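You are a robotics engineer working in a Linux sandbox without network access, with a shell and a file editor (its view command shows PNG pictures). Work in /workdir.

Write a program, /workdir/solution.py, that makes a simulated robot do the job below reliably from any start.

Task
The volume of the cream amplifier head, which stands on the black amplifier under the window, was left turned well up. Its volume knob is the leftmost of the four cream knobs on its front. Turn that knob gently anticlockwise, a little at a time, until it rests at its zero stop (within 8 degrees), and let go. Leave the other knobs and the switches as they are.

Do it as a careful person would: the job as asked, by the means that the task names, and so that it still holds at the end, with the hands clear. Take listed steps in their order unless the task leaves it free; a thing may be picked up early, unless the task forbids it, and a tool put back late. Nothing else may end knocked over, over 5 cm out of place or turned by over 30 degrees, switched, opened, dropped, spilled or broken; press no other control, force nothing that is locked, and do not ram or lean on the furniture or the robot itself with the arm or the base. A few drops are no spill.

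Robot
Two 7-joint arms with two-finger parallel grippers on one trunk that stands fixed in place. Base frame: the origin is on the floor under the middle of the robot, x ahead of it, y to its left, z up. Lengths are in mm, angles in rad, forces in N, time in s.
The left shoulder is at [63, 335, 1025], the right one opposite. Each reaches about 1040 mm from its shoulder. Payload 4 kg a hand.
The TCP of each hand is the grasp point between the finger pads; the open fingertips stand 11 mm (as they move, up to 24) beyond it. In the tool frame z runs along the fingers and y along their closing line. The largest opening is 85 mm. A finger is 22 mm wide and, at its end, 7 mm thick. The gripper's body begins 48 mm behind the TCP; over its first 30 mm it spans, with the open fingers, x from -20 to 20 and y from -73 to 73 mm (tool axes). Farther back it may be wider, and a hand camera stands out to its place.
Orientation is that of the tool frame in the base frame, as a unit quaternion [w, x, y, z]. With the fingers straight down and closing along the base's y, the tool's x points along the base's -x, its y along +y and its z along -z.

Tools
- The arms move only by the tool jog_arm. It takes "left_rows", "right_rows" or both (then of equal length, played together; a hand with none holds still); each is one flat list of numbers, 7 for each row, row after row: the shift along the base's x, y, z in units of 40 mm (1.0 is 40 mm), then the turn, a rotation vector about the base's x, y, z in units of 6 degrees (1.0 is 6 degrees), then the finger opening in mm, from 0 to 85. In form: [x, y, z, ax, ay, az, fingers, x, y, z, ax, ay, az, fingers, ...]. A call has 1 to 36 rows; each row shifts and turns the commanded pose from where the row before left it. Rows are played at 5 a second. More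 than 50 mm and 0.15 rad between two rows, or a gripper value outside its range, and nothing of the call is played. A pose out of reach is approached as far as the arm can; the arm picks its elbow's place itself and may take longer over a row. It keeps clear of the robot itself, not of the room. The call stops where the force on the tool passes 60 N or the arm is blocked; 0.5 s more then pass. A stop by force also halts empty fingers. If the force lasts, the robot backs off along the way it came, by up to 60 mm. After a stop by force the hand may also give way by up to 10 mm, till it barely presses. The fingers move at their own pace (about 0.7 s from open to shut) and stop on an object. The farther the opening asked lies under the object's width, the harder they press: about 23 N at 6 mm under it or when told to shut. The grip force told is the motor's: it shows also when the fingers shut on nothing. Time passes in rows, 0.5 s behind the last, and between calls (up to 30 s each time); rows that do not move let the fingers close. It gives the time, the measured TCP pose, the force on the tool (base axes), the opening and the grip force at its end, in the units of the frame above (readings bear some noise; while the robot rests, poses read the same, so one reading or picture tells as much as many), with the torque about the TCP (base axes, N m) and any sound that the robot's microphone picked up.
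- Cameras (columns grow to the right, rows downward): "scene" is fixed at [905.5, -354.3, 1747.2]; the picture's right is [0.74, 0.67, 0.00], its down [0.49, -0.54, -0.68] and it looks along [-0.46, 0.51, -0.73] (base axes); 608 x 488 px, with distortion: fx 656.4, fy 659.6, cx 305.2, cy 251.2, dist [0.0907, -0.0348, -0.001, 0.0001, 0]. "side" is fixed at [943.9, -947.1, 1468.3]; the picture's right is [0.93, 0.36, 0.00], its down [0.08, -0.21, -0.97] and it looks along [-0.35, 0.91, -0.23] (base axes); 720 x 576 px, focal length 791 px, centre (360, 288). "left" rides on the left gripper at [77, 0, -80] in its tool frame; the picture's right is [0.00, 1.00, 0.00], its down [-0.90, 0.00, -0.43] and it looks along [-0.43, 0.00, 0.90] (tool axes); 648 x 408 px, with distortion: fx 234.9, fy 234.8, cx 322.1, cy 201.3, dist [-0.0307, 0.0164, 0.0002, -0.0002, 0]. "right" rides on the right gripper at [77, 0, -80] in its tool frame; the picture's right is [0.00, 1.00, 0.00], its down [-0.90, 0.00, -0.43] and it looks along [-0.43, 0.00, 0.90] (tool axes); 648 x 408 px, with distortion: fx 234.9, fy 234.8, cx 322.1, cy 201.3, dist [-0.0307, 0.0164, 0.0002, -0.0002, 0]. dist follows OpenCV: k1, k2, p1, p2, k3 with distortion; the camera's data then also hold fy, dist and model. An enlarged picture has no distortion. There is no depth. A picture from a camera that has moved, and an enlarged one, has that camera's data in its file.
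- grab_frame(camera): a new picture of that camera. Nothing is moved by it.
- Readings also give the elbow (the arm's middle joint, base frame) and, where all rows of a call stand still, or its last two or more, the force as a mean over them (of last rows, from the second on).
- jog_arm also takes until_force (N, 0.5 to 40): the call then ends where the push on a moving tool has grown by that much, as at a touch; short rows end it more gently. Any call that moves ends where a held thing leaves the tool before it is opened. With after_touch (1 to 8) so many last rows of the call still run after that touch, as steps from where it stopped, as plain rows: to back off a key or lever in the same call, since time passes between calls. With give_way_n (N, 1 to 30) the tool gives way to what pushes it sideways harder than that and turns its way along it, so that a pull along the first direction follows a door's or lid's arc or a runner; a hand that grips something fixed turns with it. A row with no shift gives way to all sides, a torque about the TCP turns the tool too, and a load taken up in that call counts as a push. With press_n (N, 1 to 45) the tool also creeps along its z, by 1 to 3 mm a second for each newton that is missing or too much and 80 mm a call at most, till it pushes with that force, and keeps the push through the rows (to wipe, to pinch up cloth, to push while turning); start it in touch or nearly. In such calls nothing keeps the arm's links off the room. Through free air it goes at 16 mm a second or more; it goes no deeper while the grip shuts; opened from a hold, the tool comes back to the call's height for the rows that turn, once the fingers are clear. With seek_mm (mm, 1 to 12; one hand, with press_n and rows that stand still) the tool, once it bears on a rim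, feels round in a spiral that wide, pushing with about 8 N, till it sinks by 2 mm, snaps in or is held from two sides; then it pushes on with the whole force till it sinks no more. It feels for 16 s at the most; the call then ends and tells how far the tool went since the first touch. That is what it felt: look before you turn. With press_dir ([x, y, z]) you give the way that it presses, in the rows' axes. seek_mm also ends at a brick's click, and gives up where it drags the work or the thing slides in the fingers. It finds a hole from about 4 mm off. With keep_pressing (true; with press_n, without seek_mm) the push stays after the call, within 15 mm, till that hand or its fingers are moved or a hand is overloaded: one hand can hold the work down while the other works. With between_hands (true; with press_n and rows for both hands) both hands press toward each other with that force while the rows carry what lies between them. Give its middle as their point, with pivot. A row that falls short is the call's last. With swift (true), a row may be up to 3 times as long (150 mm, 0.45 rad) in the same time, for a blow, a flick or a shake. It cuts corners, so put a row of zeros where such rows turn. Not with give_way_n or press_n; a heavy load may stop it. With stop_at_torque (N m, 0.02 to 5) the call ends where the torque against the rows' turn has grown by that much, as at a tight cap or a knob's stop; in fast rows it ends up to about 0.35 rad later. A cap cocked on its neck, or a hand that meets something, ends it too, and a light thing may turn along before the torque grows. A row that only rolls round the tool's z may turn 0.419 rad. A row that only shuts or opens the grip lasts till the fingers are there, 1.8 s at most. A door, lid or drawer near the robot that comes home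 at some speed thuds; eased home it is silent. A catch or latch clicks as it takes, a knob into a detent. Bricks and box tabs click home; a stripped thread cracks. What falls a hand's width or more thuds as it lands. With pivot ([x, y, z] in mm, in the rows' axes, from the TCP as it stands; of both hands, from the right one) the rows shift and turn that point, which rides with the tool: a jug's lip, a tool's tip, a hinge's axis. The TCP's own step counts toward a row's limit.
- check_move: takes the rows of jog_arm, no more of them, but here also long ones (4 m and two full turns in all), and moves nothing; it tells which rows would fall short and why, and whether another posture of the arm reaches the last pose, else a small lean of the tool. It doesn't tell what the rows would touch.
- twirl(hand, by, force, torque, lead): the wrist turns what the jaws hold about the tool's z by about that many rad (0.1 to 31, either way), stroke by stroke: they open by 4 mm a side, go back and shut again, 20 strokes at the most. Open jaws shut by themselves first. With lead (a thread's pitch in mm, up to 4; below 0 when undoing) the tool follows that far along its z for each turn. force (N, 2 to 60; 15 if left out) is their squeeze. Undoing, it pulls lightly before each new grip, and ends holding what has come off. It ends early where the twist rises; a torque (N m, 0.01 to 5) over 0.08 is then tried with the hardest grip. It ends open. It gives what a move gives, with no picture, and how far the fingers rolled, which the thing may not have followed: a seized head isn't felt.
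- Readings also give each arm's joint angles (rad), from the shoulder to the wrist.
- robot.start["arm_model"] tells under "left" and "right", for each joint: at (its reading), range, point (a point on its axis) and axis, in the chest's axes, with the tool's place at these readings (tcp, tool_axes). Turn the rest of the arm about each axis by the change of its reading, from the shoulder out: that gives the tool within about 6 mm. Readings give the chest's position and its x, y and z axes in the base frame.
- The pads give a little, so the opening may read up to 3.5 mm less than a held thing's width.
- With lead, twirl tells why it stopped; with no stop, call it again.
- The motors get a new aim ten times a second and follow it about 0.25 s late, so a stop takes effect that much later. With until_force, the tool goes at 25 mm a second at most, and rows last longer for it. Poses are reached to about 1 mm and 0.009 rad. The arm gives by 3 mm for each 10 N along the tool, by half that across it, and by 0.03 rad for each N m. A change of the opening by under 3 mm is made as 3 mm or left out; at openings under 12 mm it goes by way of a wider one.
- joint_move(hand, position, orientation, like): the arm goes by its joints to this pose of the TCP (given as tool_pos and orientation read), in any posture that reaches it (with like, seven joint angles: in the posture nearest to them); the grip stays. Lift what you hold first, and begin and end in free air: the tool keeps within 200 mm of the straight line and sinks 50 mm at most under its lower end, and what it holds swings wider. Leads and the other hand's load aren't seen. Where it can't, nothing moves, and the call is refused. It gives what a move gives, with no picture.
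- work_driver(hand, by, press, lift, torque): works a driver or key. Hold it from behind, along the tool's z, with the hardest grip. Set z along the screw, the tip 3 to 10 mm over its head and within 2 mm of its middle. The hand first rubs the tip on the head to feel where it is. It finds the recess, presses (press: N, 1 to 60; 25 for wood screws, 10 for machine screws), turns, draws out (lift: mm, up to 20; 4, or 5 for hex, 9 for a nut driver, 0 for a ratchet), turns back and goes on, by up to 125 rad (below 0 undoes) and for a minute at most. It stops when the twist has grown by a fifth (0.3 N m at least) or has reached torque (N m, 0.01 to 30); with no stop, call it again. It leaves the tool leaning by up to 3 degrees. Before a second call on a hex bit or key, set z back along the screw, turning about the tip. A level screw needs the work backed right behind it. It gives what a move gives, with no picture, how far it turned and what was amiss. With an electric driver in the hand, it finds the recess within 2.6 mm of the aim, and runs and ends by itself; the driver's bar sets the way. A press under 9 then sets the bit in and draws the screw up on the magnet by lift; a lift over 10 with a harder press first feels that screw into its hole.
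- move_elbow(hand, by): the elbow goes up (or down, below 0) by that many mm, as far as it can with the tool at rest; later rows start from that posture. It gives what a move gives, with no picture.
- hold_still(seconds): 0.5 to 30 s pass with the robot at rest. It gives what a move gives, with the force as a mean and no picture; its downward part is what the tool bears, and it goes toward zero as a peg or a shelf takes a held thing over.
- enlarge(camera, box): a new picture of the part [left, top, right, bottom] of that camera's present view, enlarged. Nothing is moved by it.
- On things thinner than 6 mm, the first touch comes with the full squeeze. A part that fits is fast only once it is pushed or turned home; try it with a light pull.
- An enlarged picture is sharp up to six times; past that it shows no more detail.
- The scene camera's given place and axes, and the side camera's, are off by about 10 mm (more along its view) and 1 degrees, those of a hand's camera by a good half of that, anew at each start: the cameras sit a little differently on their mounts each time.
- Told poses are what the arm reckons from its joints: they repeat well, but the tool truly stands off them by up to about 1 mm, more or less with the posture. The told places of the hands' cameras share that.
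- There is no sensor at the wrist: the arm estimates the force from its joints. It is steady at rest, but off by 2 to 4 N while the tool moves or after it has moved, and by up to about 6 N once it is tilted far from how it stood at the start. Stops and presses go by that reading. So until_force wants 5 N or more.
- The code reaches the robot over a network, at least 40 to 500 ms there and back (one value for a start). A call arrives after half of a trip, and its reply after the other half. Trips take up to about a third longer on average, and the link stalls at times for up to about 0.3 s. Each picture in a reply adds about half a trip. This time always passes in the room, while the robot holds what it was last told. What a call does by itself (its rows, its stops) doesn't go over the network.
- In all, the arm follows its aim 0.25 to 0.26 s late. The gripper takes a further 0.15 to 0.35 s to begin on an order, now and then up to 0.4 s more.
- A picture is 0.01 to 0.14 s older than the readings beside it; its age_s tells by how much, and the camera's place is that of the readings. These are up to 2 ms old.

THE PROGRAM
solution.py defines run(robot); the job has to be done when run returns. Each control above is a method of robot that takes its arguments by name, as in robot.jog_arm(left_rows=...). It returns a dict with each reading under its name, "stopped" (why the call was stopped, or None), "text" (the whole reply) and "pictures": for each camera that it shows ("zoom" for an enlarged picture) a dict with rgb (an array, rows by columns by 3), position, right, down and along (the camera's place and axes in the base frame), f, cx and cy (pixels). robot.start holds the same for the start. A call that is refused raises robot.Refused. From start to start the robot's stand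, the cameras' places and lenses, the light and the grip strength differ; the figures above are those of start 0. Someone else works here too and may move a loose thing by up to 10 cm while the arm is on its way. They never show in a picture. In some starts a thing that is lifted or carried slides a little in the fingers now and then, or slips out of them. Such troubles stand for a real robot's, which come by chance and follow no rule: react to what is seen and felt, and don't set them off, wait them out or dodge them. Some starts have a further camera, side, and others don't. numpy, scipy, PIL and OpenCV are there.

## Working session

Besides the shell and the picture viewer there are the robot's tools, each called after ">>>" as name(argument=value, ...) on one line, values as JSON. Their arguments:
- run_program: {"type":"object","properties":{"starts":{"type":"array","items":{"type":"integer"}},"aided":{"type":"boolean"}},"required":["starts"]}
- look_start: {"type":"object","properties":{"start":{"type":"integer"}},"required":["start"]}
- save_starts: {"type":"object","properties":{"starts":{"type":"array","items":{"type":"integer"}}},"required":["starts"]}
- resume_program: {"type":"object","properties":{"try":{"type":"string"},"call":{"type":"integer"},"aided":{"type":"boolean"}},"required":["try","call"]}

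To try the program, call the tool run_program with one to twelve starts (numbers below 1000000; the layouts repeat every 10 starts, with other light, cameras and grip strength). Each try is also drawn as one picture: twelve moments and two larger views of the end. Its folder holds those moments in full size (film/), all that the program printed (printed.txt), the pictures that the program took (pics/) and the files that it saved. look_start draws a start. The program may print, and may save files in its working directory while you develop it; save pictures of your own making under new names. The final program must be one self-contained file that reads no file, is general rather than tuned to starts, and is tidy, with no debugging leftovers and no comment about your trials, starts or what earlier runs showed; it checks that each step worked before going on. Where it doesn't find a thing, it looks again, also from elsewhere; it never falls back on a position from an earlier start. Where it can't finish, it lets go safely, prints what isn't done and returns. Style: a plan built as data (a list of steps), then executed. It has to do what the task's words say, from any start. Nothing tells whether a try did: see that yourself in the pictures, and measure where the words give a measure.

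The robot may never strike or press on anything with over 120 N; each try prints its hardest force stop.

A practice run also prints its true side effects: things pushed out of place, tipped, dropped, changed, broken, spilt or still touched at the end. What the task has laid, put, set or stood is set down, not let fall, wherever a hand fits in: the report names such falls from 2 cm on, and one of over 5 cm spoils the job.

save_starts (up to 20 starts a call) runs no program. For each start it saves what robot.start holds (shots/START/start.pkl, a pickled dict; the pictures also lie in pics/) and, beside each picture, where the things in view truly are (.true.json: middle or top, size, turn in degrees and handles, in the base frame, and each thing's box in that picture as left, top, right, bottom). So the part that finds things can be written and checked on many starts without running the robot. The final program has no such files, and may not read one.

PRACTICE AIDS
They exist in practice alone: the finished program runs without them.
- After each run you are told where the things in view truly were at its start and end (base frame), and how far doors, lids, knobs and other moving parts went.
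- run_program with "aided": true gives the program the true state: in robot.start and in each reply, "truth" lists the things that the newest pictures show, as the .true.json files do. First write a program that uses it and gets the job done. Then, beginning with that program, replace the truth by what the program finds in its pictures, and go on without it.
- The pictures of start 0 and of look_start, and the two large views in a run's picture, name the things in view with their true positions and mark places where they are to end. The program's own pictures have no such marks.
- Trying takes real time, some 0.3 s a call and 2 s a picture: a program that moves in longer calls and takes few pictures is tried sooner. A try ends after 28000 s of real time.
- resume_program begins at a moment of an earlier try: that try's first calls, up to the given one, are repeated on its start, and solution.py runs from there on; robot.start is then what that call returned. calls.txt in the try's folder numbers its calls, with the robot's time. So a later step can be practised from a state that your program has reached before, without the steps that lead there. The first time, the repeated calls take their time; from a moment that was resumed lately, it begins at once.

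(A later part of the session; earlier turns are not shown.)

View /workdir/tmp/a.png

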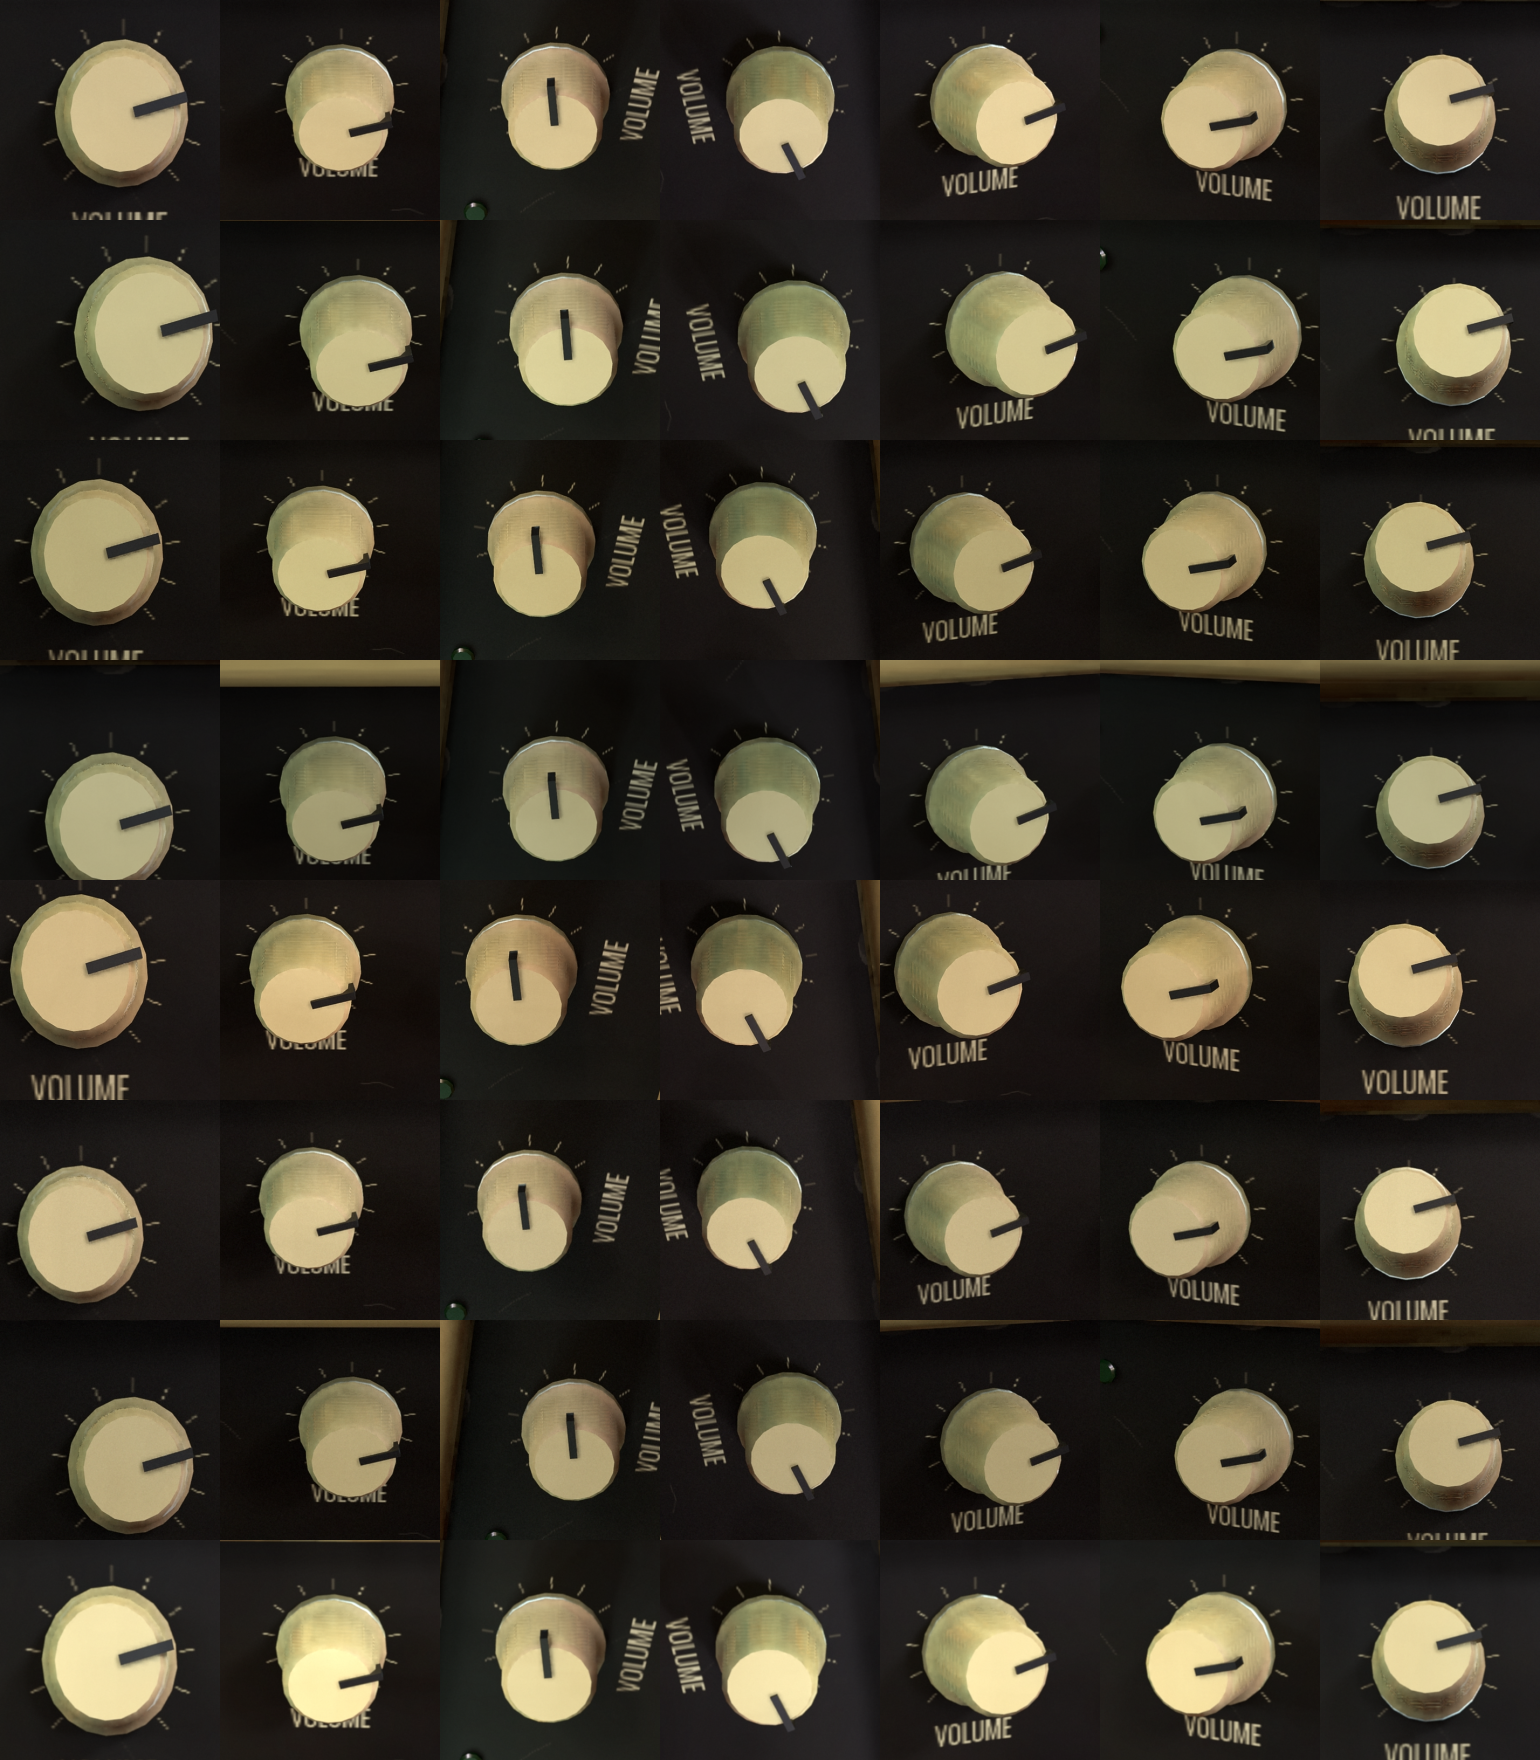

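View /workdir/tmp/b.png

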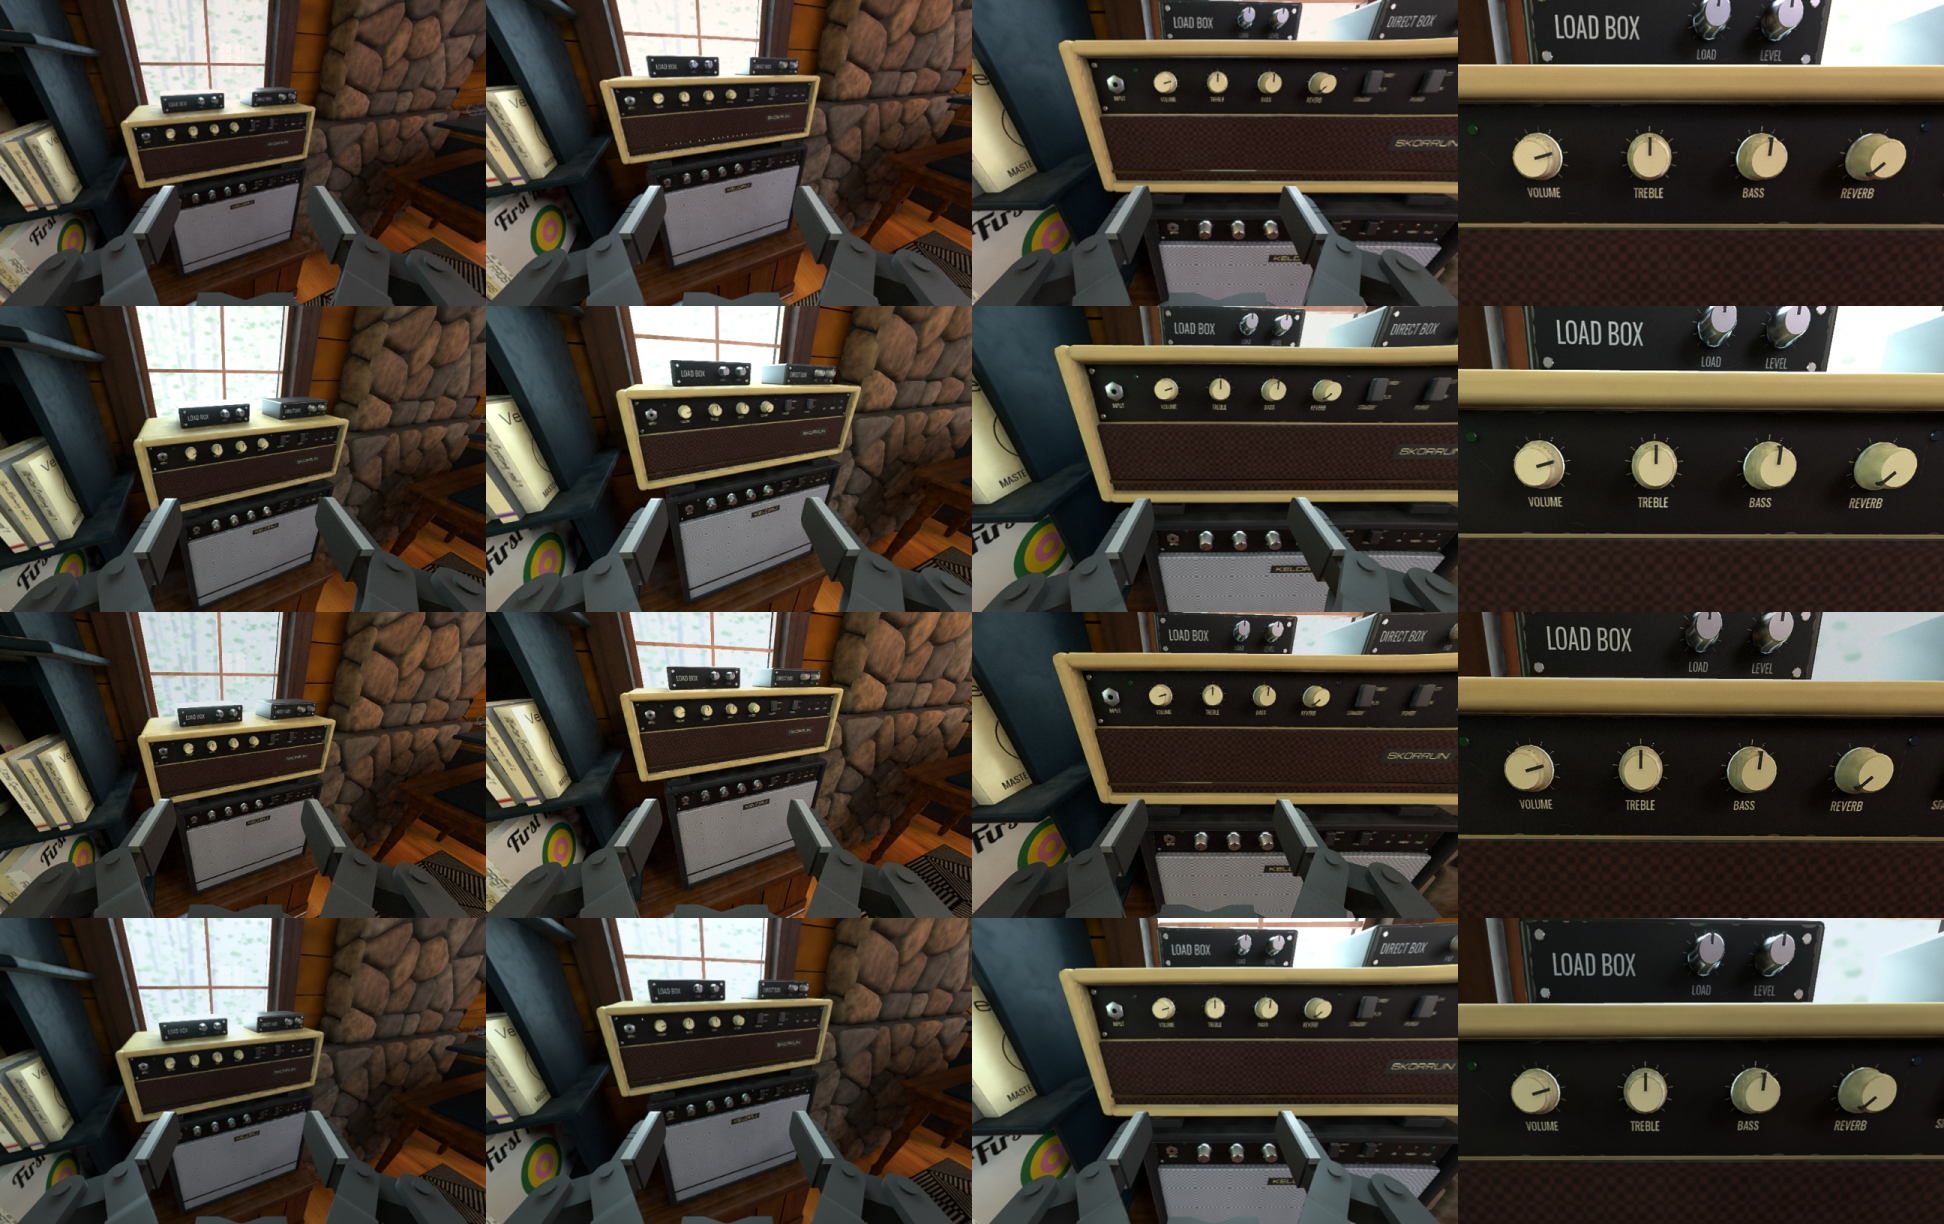

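```bash
cd /workdir; cat > vis.py <<'EOF'
import itertools
from dataclasses import dataclass, field
import cv2
import numpy as np
from scipy.optimize import least_squares
from scipy.spatial.transform import Rotation

UP = np.array([0.0, 0.0, 1.0])
KNOBS = 4

class View:
    def __init__(self, picture):
        self.rgb = np.asarray(picture["rgb"], np.float32)
        self.position = np.array(picture["position"], float)
        self.axes = np.array([picture[k] for k in ("right", "down", "along")], float)
        self.focal = np.array([picture["f"], picture.get("fy", picture["f"])], float)
        self.centre = np.array([picture["cx"], picture["cy"]], float)
        self.dist = np.array(picture.get("dist", np.zeros(5)), float)
        # brightness that favours cream over grey
        self.cream = self.rgb @ np.array([0.75, 0.75, -0.5], np.float32)

    def project(self, points, mount=np.zeros(7)):
        local = (np.atleast_2d(points) - self.position) @ self.axes.T - mount[:3]
        local = Rotation.from_rotvec(mount[3:6]).apply(local)
        flat = local[:, :2] / local[:, 2:]
        r2 = np.sum(flat ** 2, axis=1, keepdims=True)
        flat = flat * (1 + self.dist[0] * r2 + self.dist[1] * r2 ** 2)
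        return flat * self.focal * (1 + mount[6]) + self.centre

    def ray(self, pixel):
        flat = cv2.undistortPoints(((pixel - self.centre) / self.focal).reshape(1, 1, 2), np.eye(3), self.dist)
        ray = np.append(flat.ravel(), 1.0) @ self.axes
        return ray / np.linalg.norm(ray)

def disc(radius):
    size = 2 * max(1, int(round(radius))) + 1
    return cv2.getStructuringElement(cv2.MORPH_ELLIPSE, (size, size))

def cream_spots(view):
    spots = []
    for level in (35, 50, 70, 95, 125, 160):
        mask = cv2.morphologyEx((view.cream > level).astype(np.uint8), cv2.MORPH_OPEN, disc(1))
        for contour in cv2.findContours(mask, cv2.RETR_LIST, cv2.CHAIN_APPROX_NONE)[0]:
            hull = cv2.convexHull(contour)
            area = cv2.contourArea(hull)
            centre, radius = cv2.minEnclosingCircle(hull)
            if not 20 < area < 3000 or area < 0.5 * np.pi * radius ** 2:
                continue
            if any(np.linalg.norm(s[:2] - centre) < s[2] + radius for s in spots):
                continue
            inside = np.zeros_like(mask)
            cv2.fillConvexPoly(inside, hull, 1)
            ring = cv2.dilate(inside, disc(2 + radius / 2)) > cv2.dilate(inside, disc(1))
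            red, green, blue = view.rgb[inside > 0].mean(axis=0)
            dark_around = np.percentile(view.cream[ring], 70) < 0.45 * view.cream[inside > 0].mean()
            if dark_around and blue < 0.92 * min(red, green) and red < 1.5 * green:
                m = cv2.moments(hull)
                spots.append(np.array([m["m10"] / m["m00"], m["m01"] / m["m00"], np.sqrt(area / np.pi)]))
    return sorted(spots, key=lambda s: s[0])

def row_of_four(view):
    best, best_flaw = None, 1.0
    for four in itertools.combinations(cream_spots(view), KNOBS):
        four = np.array(four)
        radii, offsets = four[:, 2], four[:, :2] - four[0, :2]
        length = np.linalg.norm(offsets[-1])
        along = offsets @ offsets[-1] / length
        across = offsets @ [-offsets[-1, 1], offsets[-1, 0]] / length
        gaps = np.diff(along) / (radii[1:] + radii[:-1])
        if gaps.min() < 1.2 or gaps.max() > 4 or radii.max() > 2 * radii.min():
            continue
        cross_ratio = along[2] * (along[3] - along[1]) / (along[3] * (along[2] - along[1]))
        flaw = max(abs(cross_ratio - 4 / 3) / 0.1, np.abs(across).max() / (0.5 * radii.mean()))
        if flaw < best_flaw:
            best, best_flaw = four, flaw
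    return best

def triangulate(origins, rays):
    normals = [np.eye(3) - np.outer(r, r) for r in rays]
    return np.linalg.solve(sum(normals), sum(n @ o for n, o in zip(normals, origins)))

@dataclass
class Panel:
    foot: np.ndarray
    yaw: float
    spacing: float
    foot_radius: float
    face_radius: float
    length: float
    mount: np.ndarray = field(default_factory=lambda: np.zeros(7))

    @property
    def inward(self):
        return np.array([np.cos(self.yaw), np.sin(self.yaw), 0.0])

    @property
    def right(self):
        return np.cross(self.inward, UP)

    def point(self, knob=0, out=0.0):
        return self.foot + knob * self.spacing * self.right - out * self.inward

    def circle(self, knob, out, radius, angles):
        return self.point(knob, out) + radius * (np.outer(np.sin(angles), self.right) + np.outer(np.cos(angles), UP))

def rough_panel(sightings):
    views = [v for v, _ in sightings]
    points = np.array([triangulate([v.position for v in views], [v.ray(row[k, :2]) for v, row in sightings]) for k in range(KNOBS)])
    def row(x):
        return x[:3] + np.outer(np.arange(KNOBS), [x[3], x[4], 0.0])
    fit = least_squares(lambda x: np.concatenate([(v.project(row(x)) - seen[:, :2]).ravel() for v, seen in sightings]),
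                        np.append(points[0], (points[-1] - points[0])[:2] / (KNOBS - 1)))
    view, seen = sightings[-1]
    radius = np.mean(seen[:, 2] * ((row(fit.x) - view.position) @ view.axes[2])) / view.focal[0]
    panel = Panel(fit.x[:3], np.arctan2(fit.x[3], -fit.x[4]), np.hypot(*fit.x[3:]), radius, 0.8 * radius, 1.6 * radius)
    panel.foot = panel.point(out=-panel.length / 2)
    return panel, np.abs(fit.fun).max()

AROUND = np.radians(np.arange(0, 360, 10))
DIRECTIONS = np.array([np.cos(AROUND), np.sin(AROUND)])
RIM = np.radians(np.arange(0, 360, 5))

def outline(view, panel, knob):
    middle = panel.point(knob, panel.length / 2)
    pixel = view.project(middle, panel.mount)[0]
    scale = view.focal[0] / ((middle - view.position) @ view.axes[2])
    smooth = cv2.GaussianBlur(view.cream, (0, 0), 1.0)
    rows, columns = np.indices(smooth.shape)
    near = np.hypot(columns - pixel[0], rows - pixel[1]) < 0.5 * panel.spacing * scale
    if not near.any():
        return None
    dark, bright = np.percentile(smooth[near], [35, 95])
    mask = (smooth > dark + 0.18 * (bright - dark)).astype(np.uint8)
    mask = cv2.morphologyEx(mask, cv2.MORPH_OPEN, disc(0.25 * panel.foot_radius * scale))
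    for contour in cv2.findContours(mask, cv2.RETR_LIST, cv2.CHAIN_APPROX_NONE)[0]:
        points = contour[:, 0]
        size = np.sqrt(cv2.contourArea(cv2.convexHull(contour)) / np.pi) / scale
        whole = points.min() > 0 and np.all(points.max(axis=0) < np.array(mask.shape[::-1]) - 1)
        x, y = points.mean(axis=0).astype(int)
        if whole and near[y, x] and 0.7 < size / panel.foot_radius < 1.6:
            return view, knob, (points @ DIRECTIONS).max(axis=0), scale
    return None

MOUNT_SPREAD = np.array([4.0, 4.0, 6.0, 0.01, 0.01, 0.01, 0.01])
def fit_panel(panel, outlines, sigma=0.3, spread=MOUNT_SPREAD):
    def unpack(x):
        return Panel(x[:3], *x[3:8], x[8:] * spread)
    def misses(p):
        found = []
        for view, knob, extent, scale in outlines:
            rims = np.vstack([p.circle(knob, 0, p.foot_radius, RIM), p.circle(knob, p.length, p.face_radius, RIM)])
            found.append(((view.project(rims, p.mount) @ DIRECTIONS).max(axis=0) - extent) / scale)
        return np.array(found)
    def cost(x):
        m = misses(unpack(x))
        shift = m @ DIRECTIONS.T @ DIRECTIONS * 2 / len(AROUND)
        return np.concatenate([((m - shift) / 0.4 + shift / (sigma * 4.2)).ravel(), x[8:]])
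    start = np.r_[panel.foot, panel.yaw, panel.spacing, panel.foot_radius, panel.face_radius, panel.length, panel.mount / spread]
    fit = least_squares(cost, start, loss="soft_l1", x_scale="jac")
    return unpack(fit.x), misses(unpack(fit.x))
EOF
cat > tmp/t1.py <<'EOF'
import sys,pickle,time; sys.path.insert(0,'.')
from vis import *
np.set_printoptions(precision=2,suppress=True,linewidth=170)
D=[]
for s in range(8):
    t,log=pickle.load(open(f'runs/004_start{s}/log.pkl','rb'))
    V={n:View(list(x['pictures'].values())[0]) for n,r,x in log}
    t0=time.time()
    S=[(V[n],row_of_four(V[n])) for n in ('s1','s2')]
    p,e=rough_panel(S)
    k=np.array(t['pivot'])
    def err(p): d=p.foot-k; return np.array([d@p.right,d[2],d@p.inward,np.degrees(p.yaw)-45,p.spacing,p.foot_radius,p.face_radius,p.length])
    print(s,[len(cream_spots(V[n])) for n in ('s1','s2','row')],'rough',err(p),round(e,2),round(time.time()-t0,2))
    O={n:[outline(V[n],p,j) for j in (range(4) if n=='rowz' else [0])] for n in ('rowz','front','r0','r+','r-','yl','yr','up')}
    print('   missing',[n for n in O if None in O[n]])
    D.append((k,p,O))
for names in (('rowz','r0','r+','r-'),('rowz','front','r+','r-'),('rowz','r+','r-','yl','yr'),('rowz','r+','r-','yl','yr','up'),('rowz','r+','r-','yr','up'),('rowz','front','r0','r+','r-','yl','yr','up')):
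    print(names)
    for k,p,O in D:
        t0=time.time()
        p2,m=fit_panel(p,[o for n in names for o in O[n] if o])
        print('  ',err(p2),p2.mount*[1,1,1,57,57,57,100],np.sqrt((m**2).mean(1)).max().round(2),round(time.time()-t0,2))
EOF
python3 tmp/t1.py
```

```text
0 [4, 4, 13] rough [ 2.44  0.64 -0.25  0.22 61.91 14.85 11.88 23.77] 1.48 0.77
   missing []
1 [7, 6, 11] rough [-1.96 -3.97 -1.16  0.33 62.73 15.44 12.35 24.71] 1.41 0.8
   missing []
2 [10, 7, 16] rough [-3.55  2.67  4.92 -1.44 61.21 14.6  11.68 23.36] 1.66 0.81
   missing []
3 [4, 5, 8] rough [ 0.97 -9.57 -8.99 -0.3  60.39 13.58 10.86 21.73] 0.44 0.74
   missing ['front']
4 [4, 4, 11] rough [-6.99  8.62 -8.57  0.52 60.74 13.45 10.76 21.52] 0.37 0.8
   missing []
5 [4, 4, 12] rough [-3.18 -8.06 21.14  0.68 63.51 17.47 13.97 27.95] 0.51 0.83
   missing []
6 [4, 4, 12] rough [  7.34 -10.26  11.38   0.27  63.01  16.13  12.9   25.8 ] 1.76 0.84
   missing []
7 [4, 4, 10] rough [ 0.43 -4.86 11.69 -0.37 63.07 18.7  14.96 29.93] 0.36 0.77
   missing ['up']
('rowz', 'r0', 'r+', 'r-')
   [ 1.07 -0.59 -1.04 -0.58 62.63 12.81 10.21 17.6 ] [-1.86 -1.9  -1.89  0.64 -0.13 -0.1   0.19] 0.36 0.34
   [ 1.45  0.2  -6.17 -0.69 62.69 12.77 10.15 17.86] [-7.12 -0.83 -0.96 -0.01 -1.1  -0.27  0.18] 0.48 0.2
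   [-1.03 -0.24 -1.53 -0.32 62.44 12.66 10.06 17.85] [ 1.44 -2.42 -3.18  0.8  -0.27  0.13  0.09] 0.42 0.23
   [ 0.84 -1.45 -1.9  -0.56 62.37 12.76 10.15 17.55] [ 0.03 -4.96 -4.12 -0.44 -0.07 -0.27 -0.34] 0.36 0.18
   [-0.07 -0.24 -4.14 -0.4  62.57 12.67 10.18 17.68] [ 5.49  0.44  0.24  0.93 -0.22 -0.14  0.12] 0.38 0.21
   [ 0.46 -0.45  3.96 -0.58 62.64 12.87 10.25 17.64] [ 4.97 -5.13 -5.24  0.78 -0.24 -0.48 -0.19] 0.73 0.26
   [-0.23 -0.95  4.12 -0.57 62.56 12.75 10.09 17.58] [-4.34 -5.05 -4.14  0.14  0.15 -0.23  0.14] 0.51 0.25
   [ 0.42 -0.3  -4.8  -1.38 62.35 12.9  10.3  17.16] [ 1.53 -3.82 -3.12  1.16  0.25 -0.07 -0.22] 0.88 0.33
('rowz', 'front', 'r+', 'r-')
   [ 1.03 -0.5  -1.04 -0.65 62.42 12.73 10.3  17.24] [-1.59 -0.29 -0.47  0.16 -0.05 -0.01  0.09] 0.39 0.2
   [ 1.46  0.21 -6.49 -0.65 62.52 12.71 10.18 17.6 ] [-6.95  0.2   0.25 -0.31 -1.04 -0.21 -0.04] 0.43 0.2
   [-1.08 -0.21 -1.42 -0.32 62.46 12.66 10.17 17.57] [ 1.56 -2.24 -3.03  0.74 -0.23  0.14  0.04] 0.37 0.15
   [ 0.92 -1.39 -1.89 -0.6  62.42 12.77 10.25 17.38] [-0.35 -4.88 -4.37 -0.45 -0.18 -0.32 -0.34] 0.31 0.14
   [-0.11 -0.18 -4.55 -0.37 62.63 12.69 10.25 17.46] [ 5.44  0.83  0.48  0.88 -0.24 -0.13 -0.19] 0.38 0.18
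   [ 0.42 -0.37  3.57 -1.04 62.28 12.79 10.36 17.17] [ 5.23 -3.64 -5.21  0.41 -0.13 -0.42  0.03] 0.62 0.22
   [-0.31 -0.89  4.01 -0.61 62.47 12.72 10.2  17.21] [-4.01 -4.11 -3.6  -0.11  0.24 -0.17  0.08] 0.42 0.21
   [ 0.36 -0.13 -4.07 -1.32 62.27 12.83 10.45 17.  ] [ 1.59 -1.62 -2.22  0.42  0.27 -0.01  0.22] 0.63 0.32
('rowz', 'r+', 'r-', 'yl', 'yr')
   [ 1.05 -0.46 -1.15 -0.88 62.76 12.81 10.34 17.34] [-2.22 -1.93 -3.06  0.73 -0.24 -0.15  0.2 ] 0.81 0.22
   [ 1.5   0.29 -0.64 -0.95 62.76 12.76 10.28 17.59] [-7.68 -3.33  3.05  0.06 -1.26 -0.35  0.34] 0.78 0.27
   [-0.95 -0.25 -0.61 -0.58 62.44 12.66 10.11 17.62] [ 1.12 -3.69 -2.91  1.08 -0.35  0.07 -0.  ] 0.6 0.4
   [ 0.89 -1.36 -1.56 -0.86 62.4  12.76 10.25 17.29] [-0.31 -5.28 -4.64 -0.35 -0.17 -0.33 -0.3 ] 0.6 0.24
   [-0.04 -0.23 -1.57 -0.67 62.52 12.69 10.2  17.52] [ 5.55 -0.93  1.81  1.03 -0.21 -0.15  0.28] 0.43 0.28
   [ 0.64 -0.41 -1.34 -1.29 62.46 12.84 10.26 17.41] [  4.96  -4.04 -11.01   1.17  -0.24  -0.53  -0.3 ] 0.88 0.21
   [-0.15 -0.93 -0.71 -0.94 62.48 12.73 10.16 17.23] [-4.61 -3.29 -8.74  0.26  0.09 -0.26  0.01] 0.92 0.23
   [ 0.46 -0.19 -1.59 -1.69 62.37 12.88 10.4  16.98] [ 0.99 -5.02 -1.13  1.15  0.1  -0.13 -0.08] 1.13 0.29
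('rowz', 'r+', 'r-', 'yl', 'yr', 'up')
   [ 1.04 -0.44 -1.29 -0.9  62.8  12.82 10.3  17.45] [-2.27 -2.02 -3.3   0.78 -0.25 -0.16  0.16] 0.78 0.25
   [ 1.45  0.3  -0.88 -1.02 62.74 12.77 10.23 17.63] [-7.49 -3.26  2.75  0.08 -1.21 -0.35  0.34] 0.72 0.29
   [-0.93 -0.23 -0.6  -0.58 62.52 12.67 10.08 17.74] [ 0.94 -3.99 -3.16  1.17 -0.41  0.05 -0.04] 0.61 0.37
   [ 0.84 -1.31 -1.74 -0.86 62.51 12.76 10.24 17.43] [-0.38 -5.41 -5.2  -0.27 -0.2  -0.34 -0.35] 0.55 0.33
   [-0.02 -0.22 -1.29 -0.65 62.58 12.7  10.17 17.62] [ 5.44 -1.35  1.82  1.12 -0.25 -0.17  0.27] 0.41 0.28
   [ 0.6  -0.35 -1.54 -1.21 62.67 12.86 10.26 17.58] [  4.72  -4.25 -11.75   1.29  -0.33  -0.56  -0.38] 0.85 0.25
   [-0.19 -0.89 -0.97 -0.96 62.58 12.74 10.15 17.36] [-4.69 -3.34 -9.39  0.32  0.06 -0.28 -0.  ] 0.85 0.25
   [ 0.46 -0.19 -1.59 -1.69 62.37 12.88 10.4  16.98] [ 0.99 -5.02 -1.13  1.15  0.1  -0.13 -0.08] 1.13 0.29
('rowz', 'r+', 'r-', 'yr', 'up')
   [ 1.02 -0.45 -1.34 -0.75 62.87 12.83 10.27 17.63] [-2.36 -2.08 -3.33  0.8  -0.28 -0.17  0.13] 0.79 0.22
   [ 1.43  0.27 -0.97 -0.83 62.87 12.78 10.22 17.84] [-7.65 -3.52  2.55  0.17 -1.25 -0.36  0.3 ] 0.73 0.24
   [-1.   -0.19 -0.15 -0.36 62.67 12.68 10.08 17.92] [ 0.89 -3.84 -2.83  1.08 -0.44  0.05 -0.03] 0.61 0.28
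   [ 0.82 -1.3  -1.69 -0.7  62.61 12.77 10.24 17.6 ] [-0.55 -5.29 -5.17 -0.3  -0.25 -0.35 -0.36] 0.54 0.19
   [-0.09 -0.22 -1.12 -0.43 62.73 12.71 10.2  17.72] [ 5.36 -1.5   1.87  1.15 -0.28 -0.17  0.23] 0.39 0.24
   [ 0.51 -0.33 -1.16 -0.87 62.88 12.87 10.31 17.71] [  4.57  -4.24 -11.42   1.24  -0.38  -0.56  -0.42] 0.89 0.21
   [-0.26 -0.86 -0.57 -0.72 62.73 12.75 10.16 17.55] [-4.74 -3.3  -9.07  0.27  0.03 -0.28 -0.01] 0.86 0.27
   [ 0.24 -0.19 -0.41 -1.17 62.75 12.94 10.38 17.26] [ 1.06 -5.76 -0.12  1.22  0.09 -0.14 -0.22] 1.25 0.43
('rowz', 'front', 'r0', 'r+', 'r-', 'yl', 'yr', 'up')
   [ 1.05 -0.56 -1.11 -0.86 62.36 12.71 10.09 17.5 ] [-1.66 -1.17 -0.33  0.43 -0.07 -0.05 -0.17] 0.81 0.34
   [ 1.42  0.23 -0.76 -0.98 62.44 12.7  10.07 17.65] [-6.94 -2.76  5.25 -0.14 -1.05 -0.24 -0.17] 0.73 0.34
   [-0.97 -0.27 -0.52 -0.51 62.4  12.64  9.98 17.85] [ 1.28 -3.7  -1.94  1.05 -0.31  0.1  -0.27] 0.6 0.36
   [ 0.81 -1.38 -1.75 -0.8  62.38 12.73 10.17 17.54] [-0.09 -5.23 -4.77 -0.34 -0.11 -0.28 -0.26] 0.56 0.28
   [-0.04 -0.28 -1.29 -0.59 62.44 12.66 10.05 17.66] [ 5.62 -1.19  3.57  1.04 -0.18 -0.12 -0.19] 0.4 0.32
   [ 0.58 -0.42 -1.14 -1.06 62.4  12.76 10.14 17.67] [ 4.96 -3.46 -8.84  0.97 -0.24 -0.47 -0.75] 0.87 0.32
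   [-0.19 -0.94 -0.8  -0.88 62.38 12.68 10.04 17.48] [-4.32 -2.89 -7.54  0.14  0.16 -0.22 -0.28] 0.86 0.34
   [ 0.41 -0.3  -1.52 -1.88 61.8  12.73 10.26 16.9 ] [ 1.81 -3.94  0.99  0.77  0.37 -0.01 -0.11] 1.08 0.36
```

```bash
cd /workdir; cat > solution.py <<'EOF'
import numpy as np, pickle
from scipy.spatial.transform import Rotation as Rot

def pose(r, hand='right'):
    q = r[hand+'_orientation']
    return np.array(r[hand+'_tool_pos'], float), Rot.from_quat([q[1], q[2], q[3], q[0]])

def frame(yaw, pitch, roll):
    yaw, pitch, roll = np.radians([yaw, pitch, roll])
    z = np.array([np.cos(yaw)*np.cos(pitch), np.sin(yaw)*np.cos(pitch), -np.sin(pitch)])
    y = np.array([np.sin(yaw), -np.cos(yaw), 0])
    x = np.cross(y, z)
    return Rot.from_matrix(np.c_[x, y, z]) * Rot.from_rotvec([0, 0, roll])

def rows(p0, R0, p1, R1, grip, step=35, turn=0.13):
    d = p1 - p0; rv = (R1 * R0.inv()).as_rotvec()
    n = int(max(1, np.ceil(np.linalg.norm(d)/step), np.ceil(np.linalg.norm(rv)/turn)))
    return [float(v) for v in list(d/n/40) + list(np.degrees(rv)/n/6) + [grip]] * n

def run(robot):
    r = robot.start
    log = []
    np.set_printoptions(precision=2, suppress=True)
    t = [x for x in r['truth'] if 'volume' in x['name']][0]
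    k = np.array(t['pivot']); ax = np.array(t['axis']); ax /= np.linalg.norm(ax)
    right = np.array([ax[1], -ax[0], 0]); up = np.array([0, 0, 1.])
    B = np.array([right, up, ax])
    def say(tag):
        p, R = pose(r)
        now = [x.get('now') for x in r.get('truth', []) if 'head volume' in x['name']]
        extra = [l for l in r['text'].split('\n') if not l.startswith(('left_', 'right_', 'chest', 'time', 'right joints'))]
        print(tag, r['time'], B@(p-k), 'roll %.1f' % np.degrees((frame(45,0,0).inv()*R).as_rotvec()[2]), 'F', B@r['right_wrist_force'], 'T', B@r['right_ft_torque'], r['right_grip_width'], r['right_grip_force'], now, r['stopped'], extra)
    def go(p, R, grip=85, tag='go', step=35, turn=0.13, **kw):
        nonlocal r
        p0, R0 = pose(r)
        r = robot.jog_arm(right_rows=rows(p0, R0, np.array(p, float), R, grip, step, turn), **kw)
        say(tag)
    def rel(deg, n, grip, tag, **kw):
        nonlocal r
        r = robot.jog_arm(right_rows=[0,0,0,*[float(v) for v in ax*deg/n/6], grip]*n, **kw)
        say(tag)
    def pic():
        x = robot.enlarge(camera='right', box=[250, 215, 394, 325])
        log.append((r, x))
        print('   truth', [y.get('now') for y in x['truth'] if 'head volume' in y['name']])
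    q = frame(25, 0, 0).as_quat()
    r = robot.joint_move(hand='right', position=[560, -260, 1200], orientation=[q[3], q[0], q[1], q[2]], like=[-0.2, 0.1, 0.1, 2.4, 0.85, -1.1, -0.5])
    go(k - 80*ax, frame(45, 0, 15), 36)
    go(k - 30*ax, frame(45, 0, 15), 36, step=4, until_force=8)
    pic()
    for i in range(6):
        rel(0, 1, 12, 'grip')
        if i < 2:
            for j in range(3): rel(-11, 3, 12, ' turn')
        else:
            rel(-33, 8, 12, ' turn', stop_at_torque=[0,0,0.2,0.1,0.05,0.1][i])
        rel(0, 1, 36, 'open')
        go(k - 30*ax, frame(45, 0, 15), 36, 'back')
        pic()
    rel(0, 1, 12, 'grip')
    for j in range(8):
        rel(-3, 3, 12, ' fine')
    rel(0, 1, 36, 'open')
    pic()
    rel(0, 1, 12, 'grip')
    rel(-12, 12, 12, ' fine', stop_at_torque=0.1)
    rel(0, 1, 36, 'open')
    go(k - 80*ax, frame(45, 0, 0), 36, 'out')
    pickle.dump((t, log), open('log.pkl', 'wb'))
EOF
```

```text
(no output)
```

>>> run_program(starts=[1], aided=true)

```text
start 1: the program ran to its end; ended at 78 s after 53 calls; force stops 0; side effects: none; picture: runs/005_start1/film.png
truly, at the start (base frame, mm): cream amp head volume knob middle [783.0, -27.0, 1109.0], turned to 210.0 degrees (shut 0.0, open 270.0); tape box middle [596.0, 281.0, 1042.0], turned -45.0 degrees; tape box middle [618.0, 242.0, 1042.0], turned -45.0 degrees; tape box middle [616.0, 270.0, 1042.0], turned -45.0 degrees; boxed record set middle [527.0, 420.0, 1104.0], turned -45.0 degrees; record album middle [512.0, 434.0, 1103.0], turned -45.0 degrees; record album middle [498.0, 447.0, 1103.0], turned -45.0 degrees; tape box middle [645.0, 238.0, 1042.0], turned -45.0 degrees; record album middle [511.0, 446.0, 1103.0], turned -45.0 degrees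; record album middle [494.0, 457.0, 1104.0], turned -45.0 degrees; record album middle [476.0, 466.0, 1104.0], turned -45.0 degrees; record album middle [471.0, 475.0, 1105.0], turned -45.0 degrees; record album middle [491.0, 467.0, 1104.0], turned -45.0 degrees; record album middle [463.0, 481.0, 1105.0], turned -45.0 degrees; record album middle [437.0, 513.0, 1333.0], turned -46.0 degrees; record album middle [458.0, 490.0, 1105.0], turned -45.0 degrees
truly, at the end (base frame, mm): cream amp head volume knob middle [783.0, -27.0, 1109.0], turned to 10.7 degrees (shut 0.0, open 270.0); cream amp head treble knob middle [827.0, -71.0, 1109.0], turned to 135.0 degrees (shut 0.0, open 270.0); cream amp head bass knob middle [872.0, -115.0, 1109.0], turned to 135.0 degrees (shut 0.0, open 270.0); load box load knob middle [890.0, -62.0, 1184.0], turned to 135.0 degrees (shut 0.0, open 270.0); cream amp head reverb knob middle [916.0, -159.0, 1109.0], turned to -0.0 degrees (shut 0.0, open 270.0); load box level knob middle [921.0, -89.0, 1184.0], turned to 135.0 degrees (shut 0.0, open 270.0); load box middle [919.0, 0.0, 1179.0], turned -41.0 degrees; seat amp volume knob middle [807.0, -65.0, 876.0], turned to -0.0 degrees (shut 0.0, open 270.0); seat amp treble knob middle [847.0, -104.0, 876.0], turned to 135.0 degrees (shut 0.0, open 270.0); cream amp head standby switch middle [964.0, -200.0, 1110.0], turned to -7.0 degrees (shut -7.0, open 7.0); seat amp bass knob middle [887.0, -144.0, 876.0], turned to 135.0 degrees (shut 0.0, open 270.0); seat amp reverb knob middle [926.0, -184.0, 876.0], turned to -0.0 degrees (shut 0.0, open 270.0); cream amp head power switch middle [1012.0, -248.0, 1110.0], turned to -7.0 degrees (shut -7.0, open 7.0); tape box middle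 [645.0, 238.0, 1042.0], turned -45.0 degrees; tape box middle [618.0, 242.0, 1042.0], turned -45.0 degrees; tape box middle [596.0, 281.0, 1042.0], turned -45.0 degrees
truly, parts that move: cream amp head volume knob turns from 0 (shut) to 270 (open) degrees: 210 at the start, 10.7 to 210.6 on the way, 10.7 at the end; cream amp head treble knob turns from 0 (shut) to 270 (open) degrees: 135 at the start, 135 to 135 on the way, 135 at the end; cream amp head bass knob turns from 0 (shut) to 270 (open) degrees: 135 at the start, 135 to 135 on the way, 135 at the end; cream amp head reverb knob turns from 0 (shut) to 270 (open) degrees: -0 at the start, -0 to -0 on the way, -0 at the end; load box load knob turns from 0 (shut) to 270 (open) degrees: 135 at the start, 135 to 135 on the way, 135 at the end; load box level knob turns from 0 (shut) to 270 (open) degrees: 135 at the start, 135 to 135 on the way, 135 at the end; seat amp volume knob turns from 0 (shut) to 270 (open) degrees: -0 at the start, -0 to -0 on the way, -0 at the end; seat amp treble knob turns from 0 (shut) to 270 (open) degrees: 135 at the start, 135 to 135 on the way, 135 at the end
 the measured one']
open 51.0 [  1.13  -0.2  -30.26] roll 7.5 F [-1.48  0.    0.78] T [ 0.04 -0.06  0.17] 36.3 0.0 [71.3] None []
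back 51.9 [ -0.07   0.4  -29.91] roll 15.2 F [-0.78 -1.2   2.05] T [0.13 0.16 0.11] 36.3 0.0 [71.3] None []
   truth [71.3]
grip 53.1 [  0.92   0.5  -30.19] roll 15.1 F [ 0.71 -0.7   0.57] T [0.26 0.46 0.02] 22.4 41.8 [71.5] None []
 turn 55.7 [  1.13   0.5  -30.12] roll -18.0 F [ 3.96 -1.1   1.13] T [ 0.21  0.54 -0.03] 22.4 41.9 [38.9] None []
open 57.7 [  0.99   0.5  -30.12] roll -18.0 F [-1.34 -0.5   2.05] T [ 0.34 -0.09  0.1 ] 36.1 0.1 [39.1] None []
back 59.2 [ -1.41  -1.6  -29.42] roll 15.1 F [-1.2  -0.4  -0.07] T [0.17 0.12 0.08] 36.1 0.1 [39.1] None []
   truth [39.1]
grip 60.7 [  0.78  -0.4  -29.91] roll 15.1 F [ 2.19 -0.6   2.33] T [0.21 0.34 0.06] 21.1 37.5 [38.6] None []
 fine 61.8 [  0.92  -0.5  -29.91] roll 11.9 F [2.83 0.7  1.84] T [-0.03  0.3   0.11] 21.1 36.8 [35.1] None []
 fine 63.0 [  0.99  -0.5  -29.84] roll 9.1 F [3.46 0.1  1.2 ] T [-0.04  0.39  0.03] 21.1 36.6 [32.2] None []
 fine 64.1 [  0.99  -0.4  -29.84] roll 6.2 F [ 3.25 -0.2   1.7 ] T [ 0.25 -0.24  0.11] 21.1 37.2 [29.2] None []
 fine 65.3 [  1.13  -0.4  -29.84] roll 3.1 F [2.97 0.6  2.55] T [-0.   -0.43  0.07] 21.1 37.0 [26.0] None []
 fine 66.4 [  1.13  -0.4  -29.84] roll -0.0 F [ 2.9  -0.2   1.91] T [ 0.15 -0.36  0.04] 21.1 37.1 [22.8] None []
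 fine 67.6 [  1.2   -0.4  -29.91] roll -3.2 F [ 2.26 -0.1   1.7 ] T [ 0.28  0.1  -0.04] 21.1 37.4 [19.6] None []
 fine 68.7 [  1.27  -0.3  -29.84] roll -5.9 F [2.33 0.5  2.9 ] T [ 0.25 -0.47  0.03] 21.1 37.1 [16.8] None []
 fine 69.9 [  1.34  -0.3  -29.91] roll -8.9 F [ 2.55 -0.7   1.98] T [ 0.33 -0.31 -0.04] 21.1 36.9 [13.8] None []
open 71.8 [  1.2   -0.1  -29.91] roll -8.9 F [-2.62 -1.2   1.91] T [ 0.32 -0.01 -0.04] 36.1 0.0 [13.7] None []
   truth [13.7]
grip 73.7 [  1.27  -0.2  -29.84] roll -8.9 F [-1.84 -1.1   1.7 ] T [ 0.24  0.39 -0.06] 21.1 37.5 [13.7] None []
 fine 75.2 [  1.34  -0.2  -29.91] roll -11.9 F [-1.2   0.1   1.34] T [ 0.25 -0.28  0.08] 21.1 37.3 [10.7] stopped in row 4 (right hand): the torque grew by the amount asked; the commanded pose is now the measured one ['stopped in row 4 (right hand): the torque grew by the amount asked; the commanded pose is now the measured one']
open 76.7 [  1.34  -0.1  -29.91] roll -11.9 F [-1.06  0.2   1.06] T [0.13 0.15 0.06] 36.1 0.0 [10.7] None []
out 77.7 [ -0.92   0.1  -80.26] roll 0.2 F [-1.13 -1.3   2.12] T [ 0.28  0.19 -0.  ] 36.1 0.1 [10.7] None []
```

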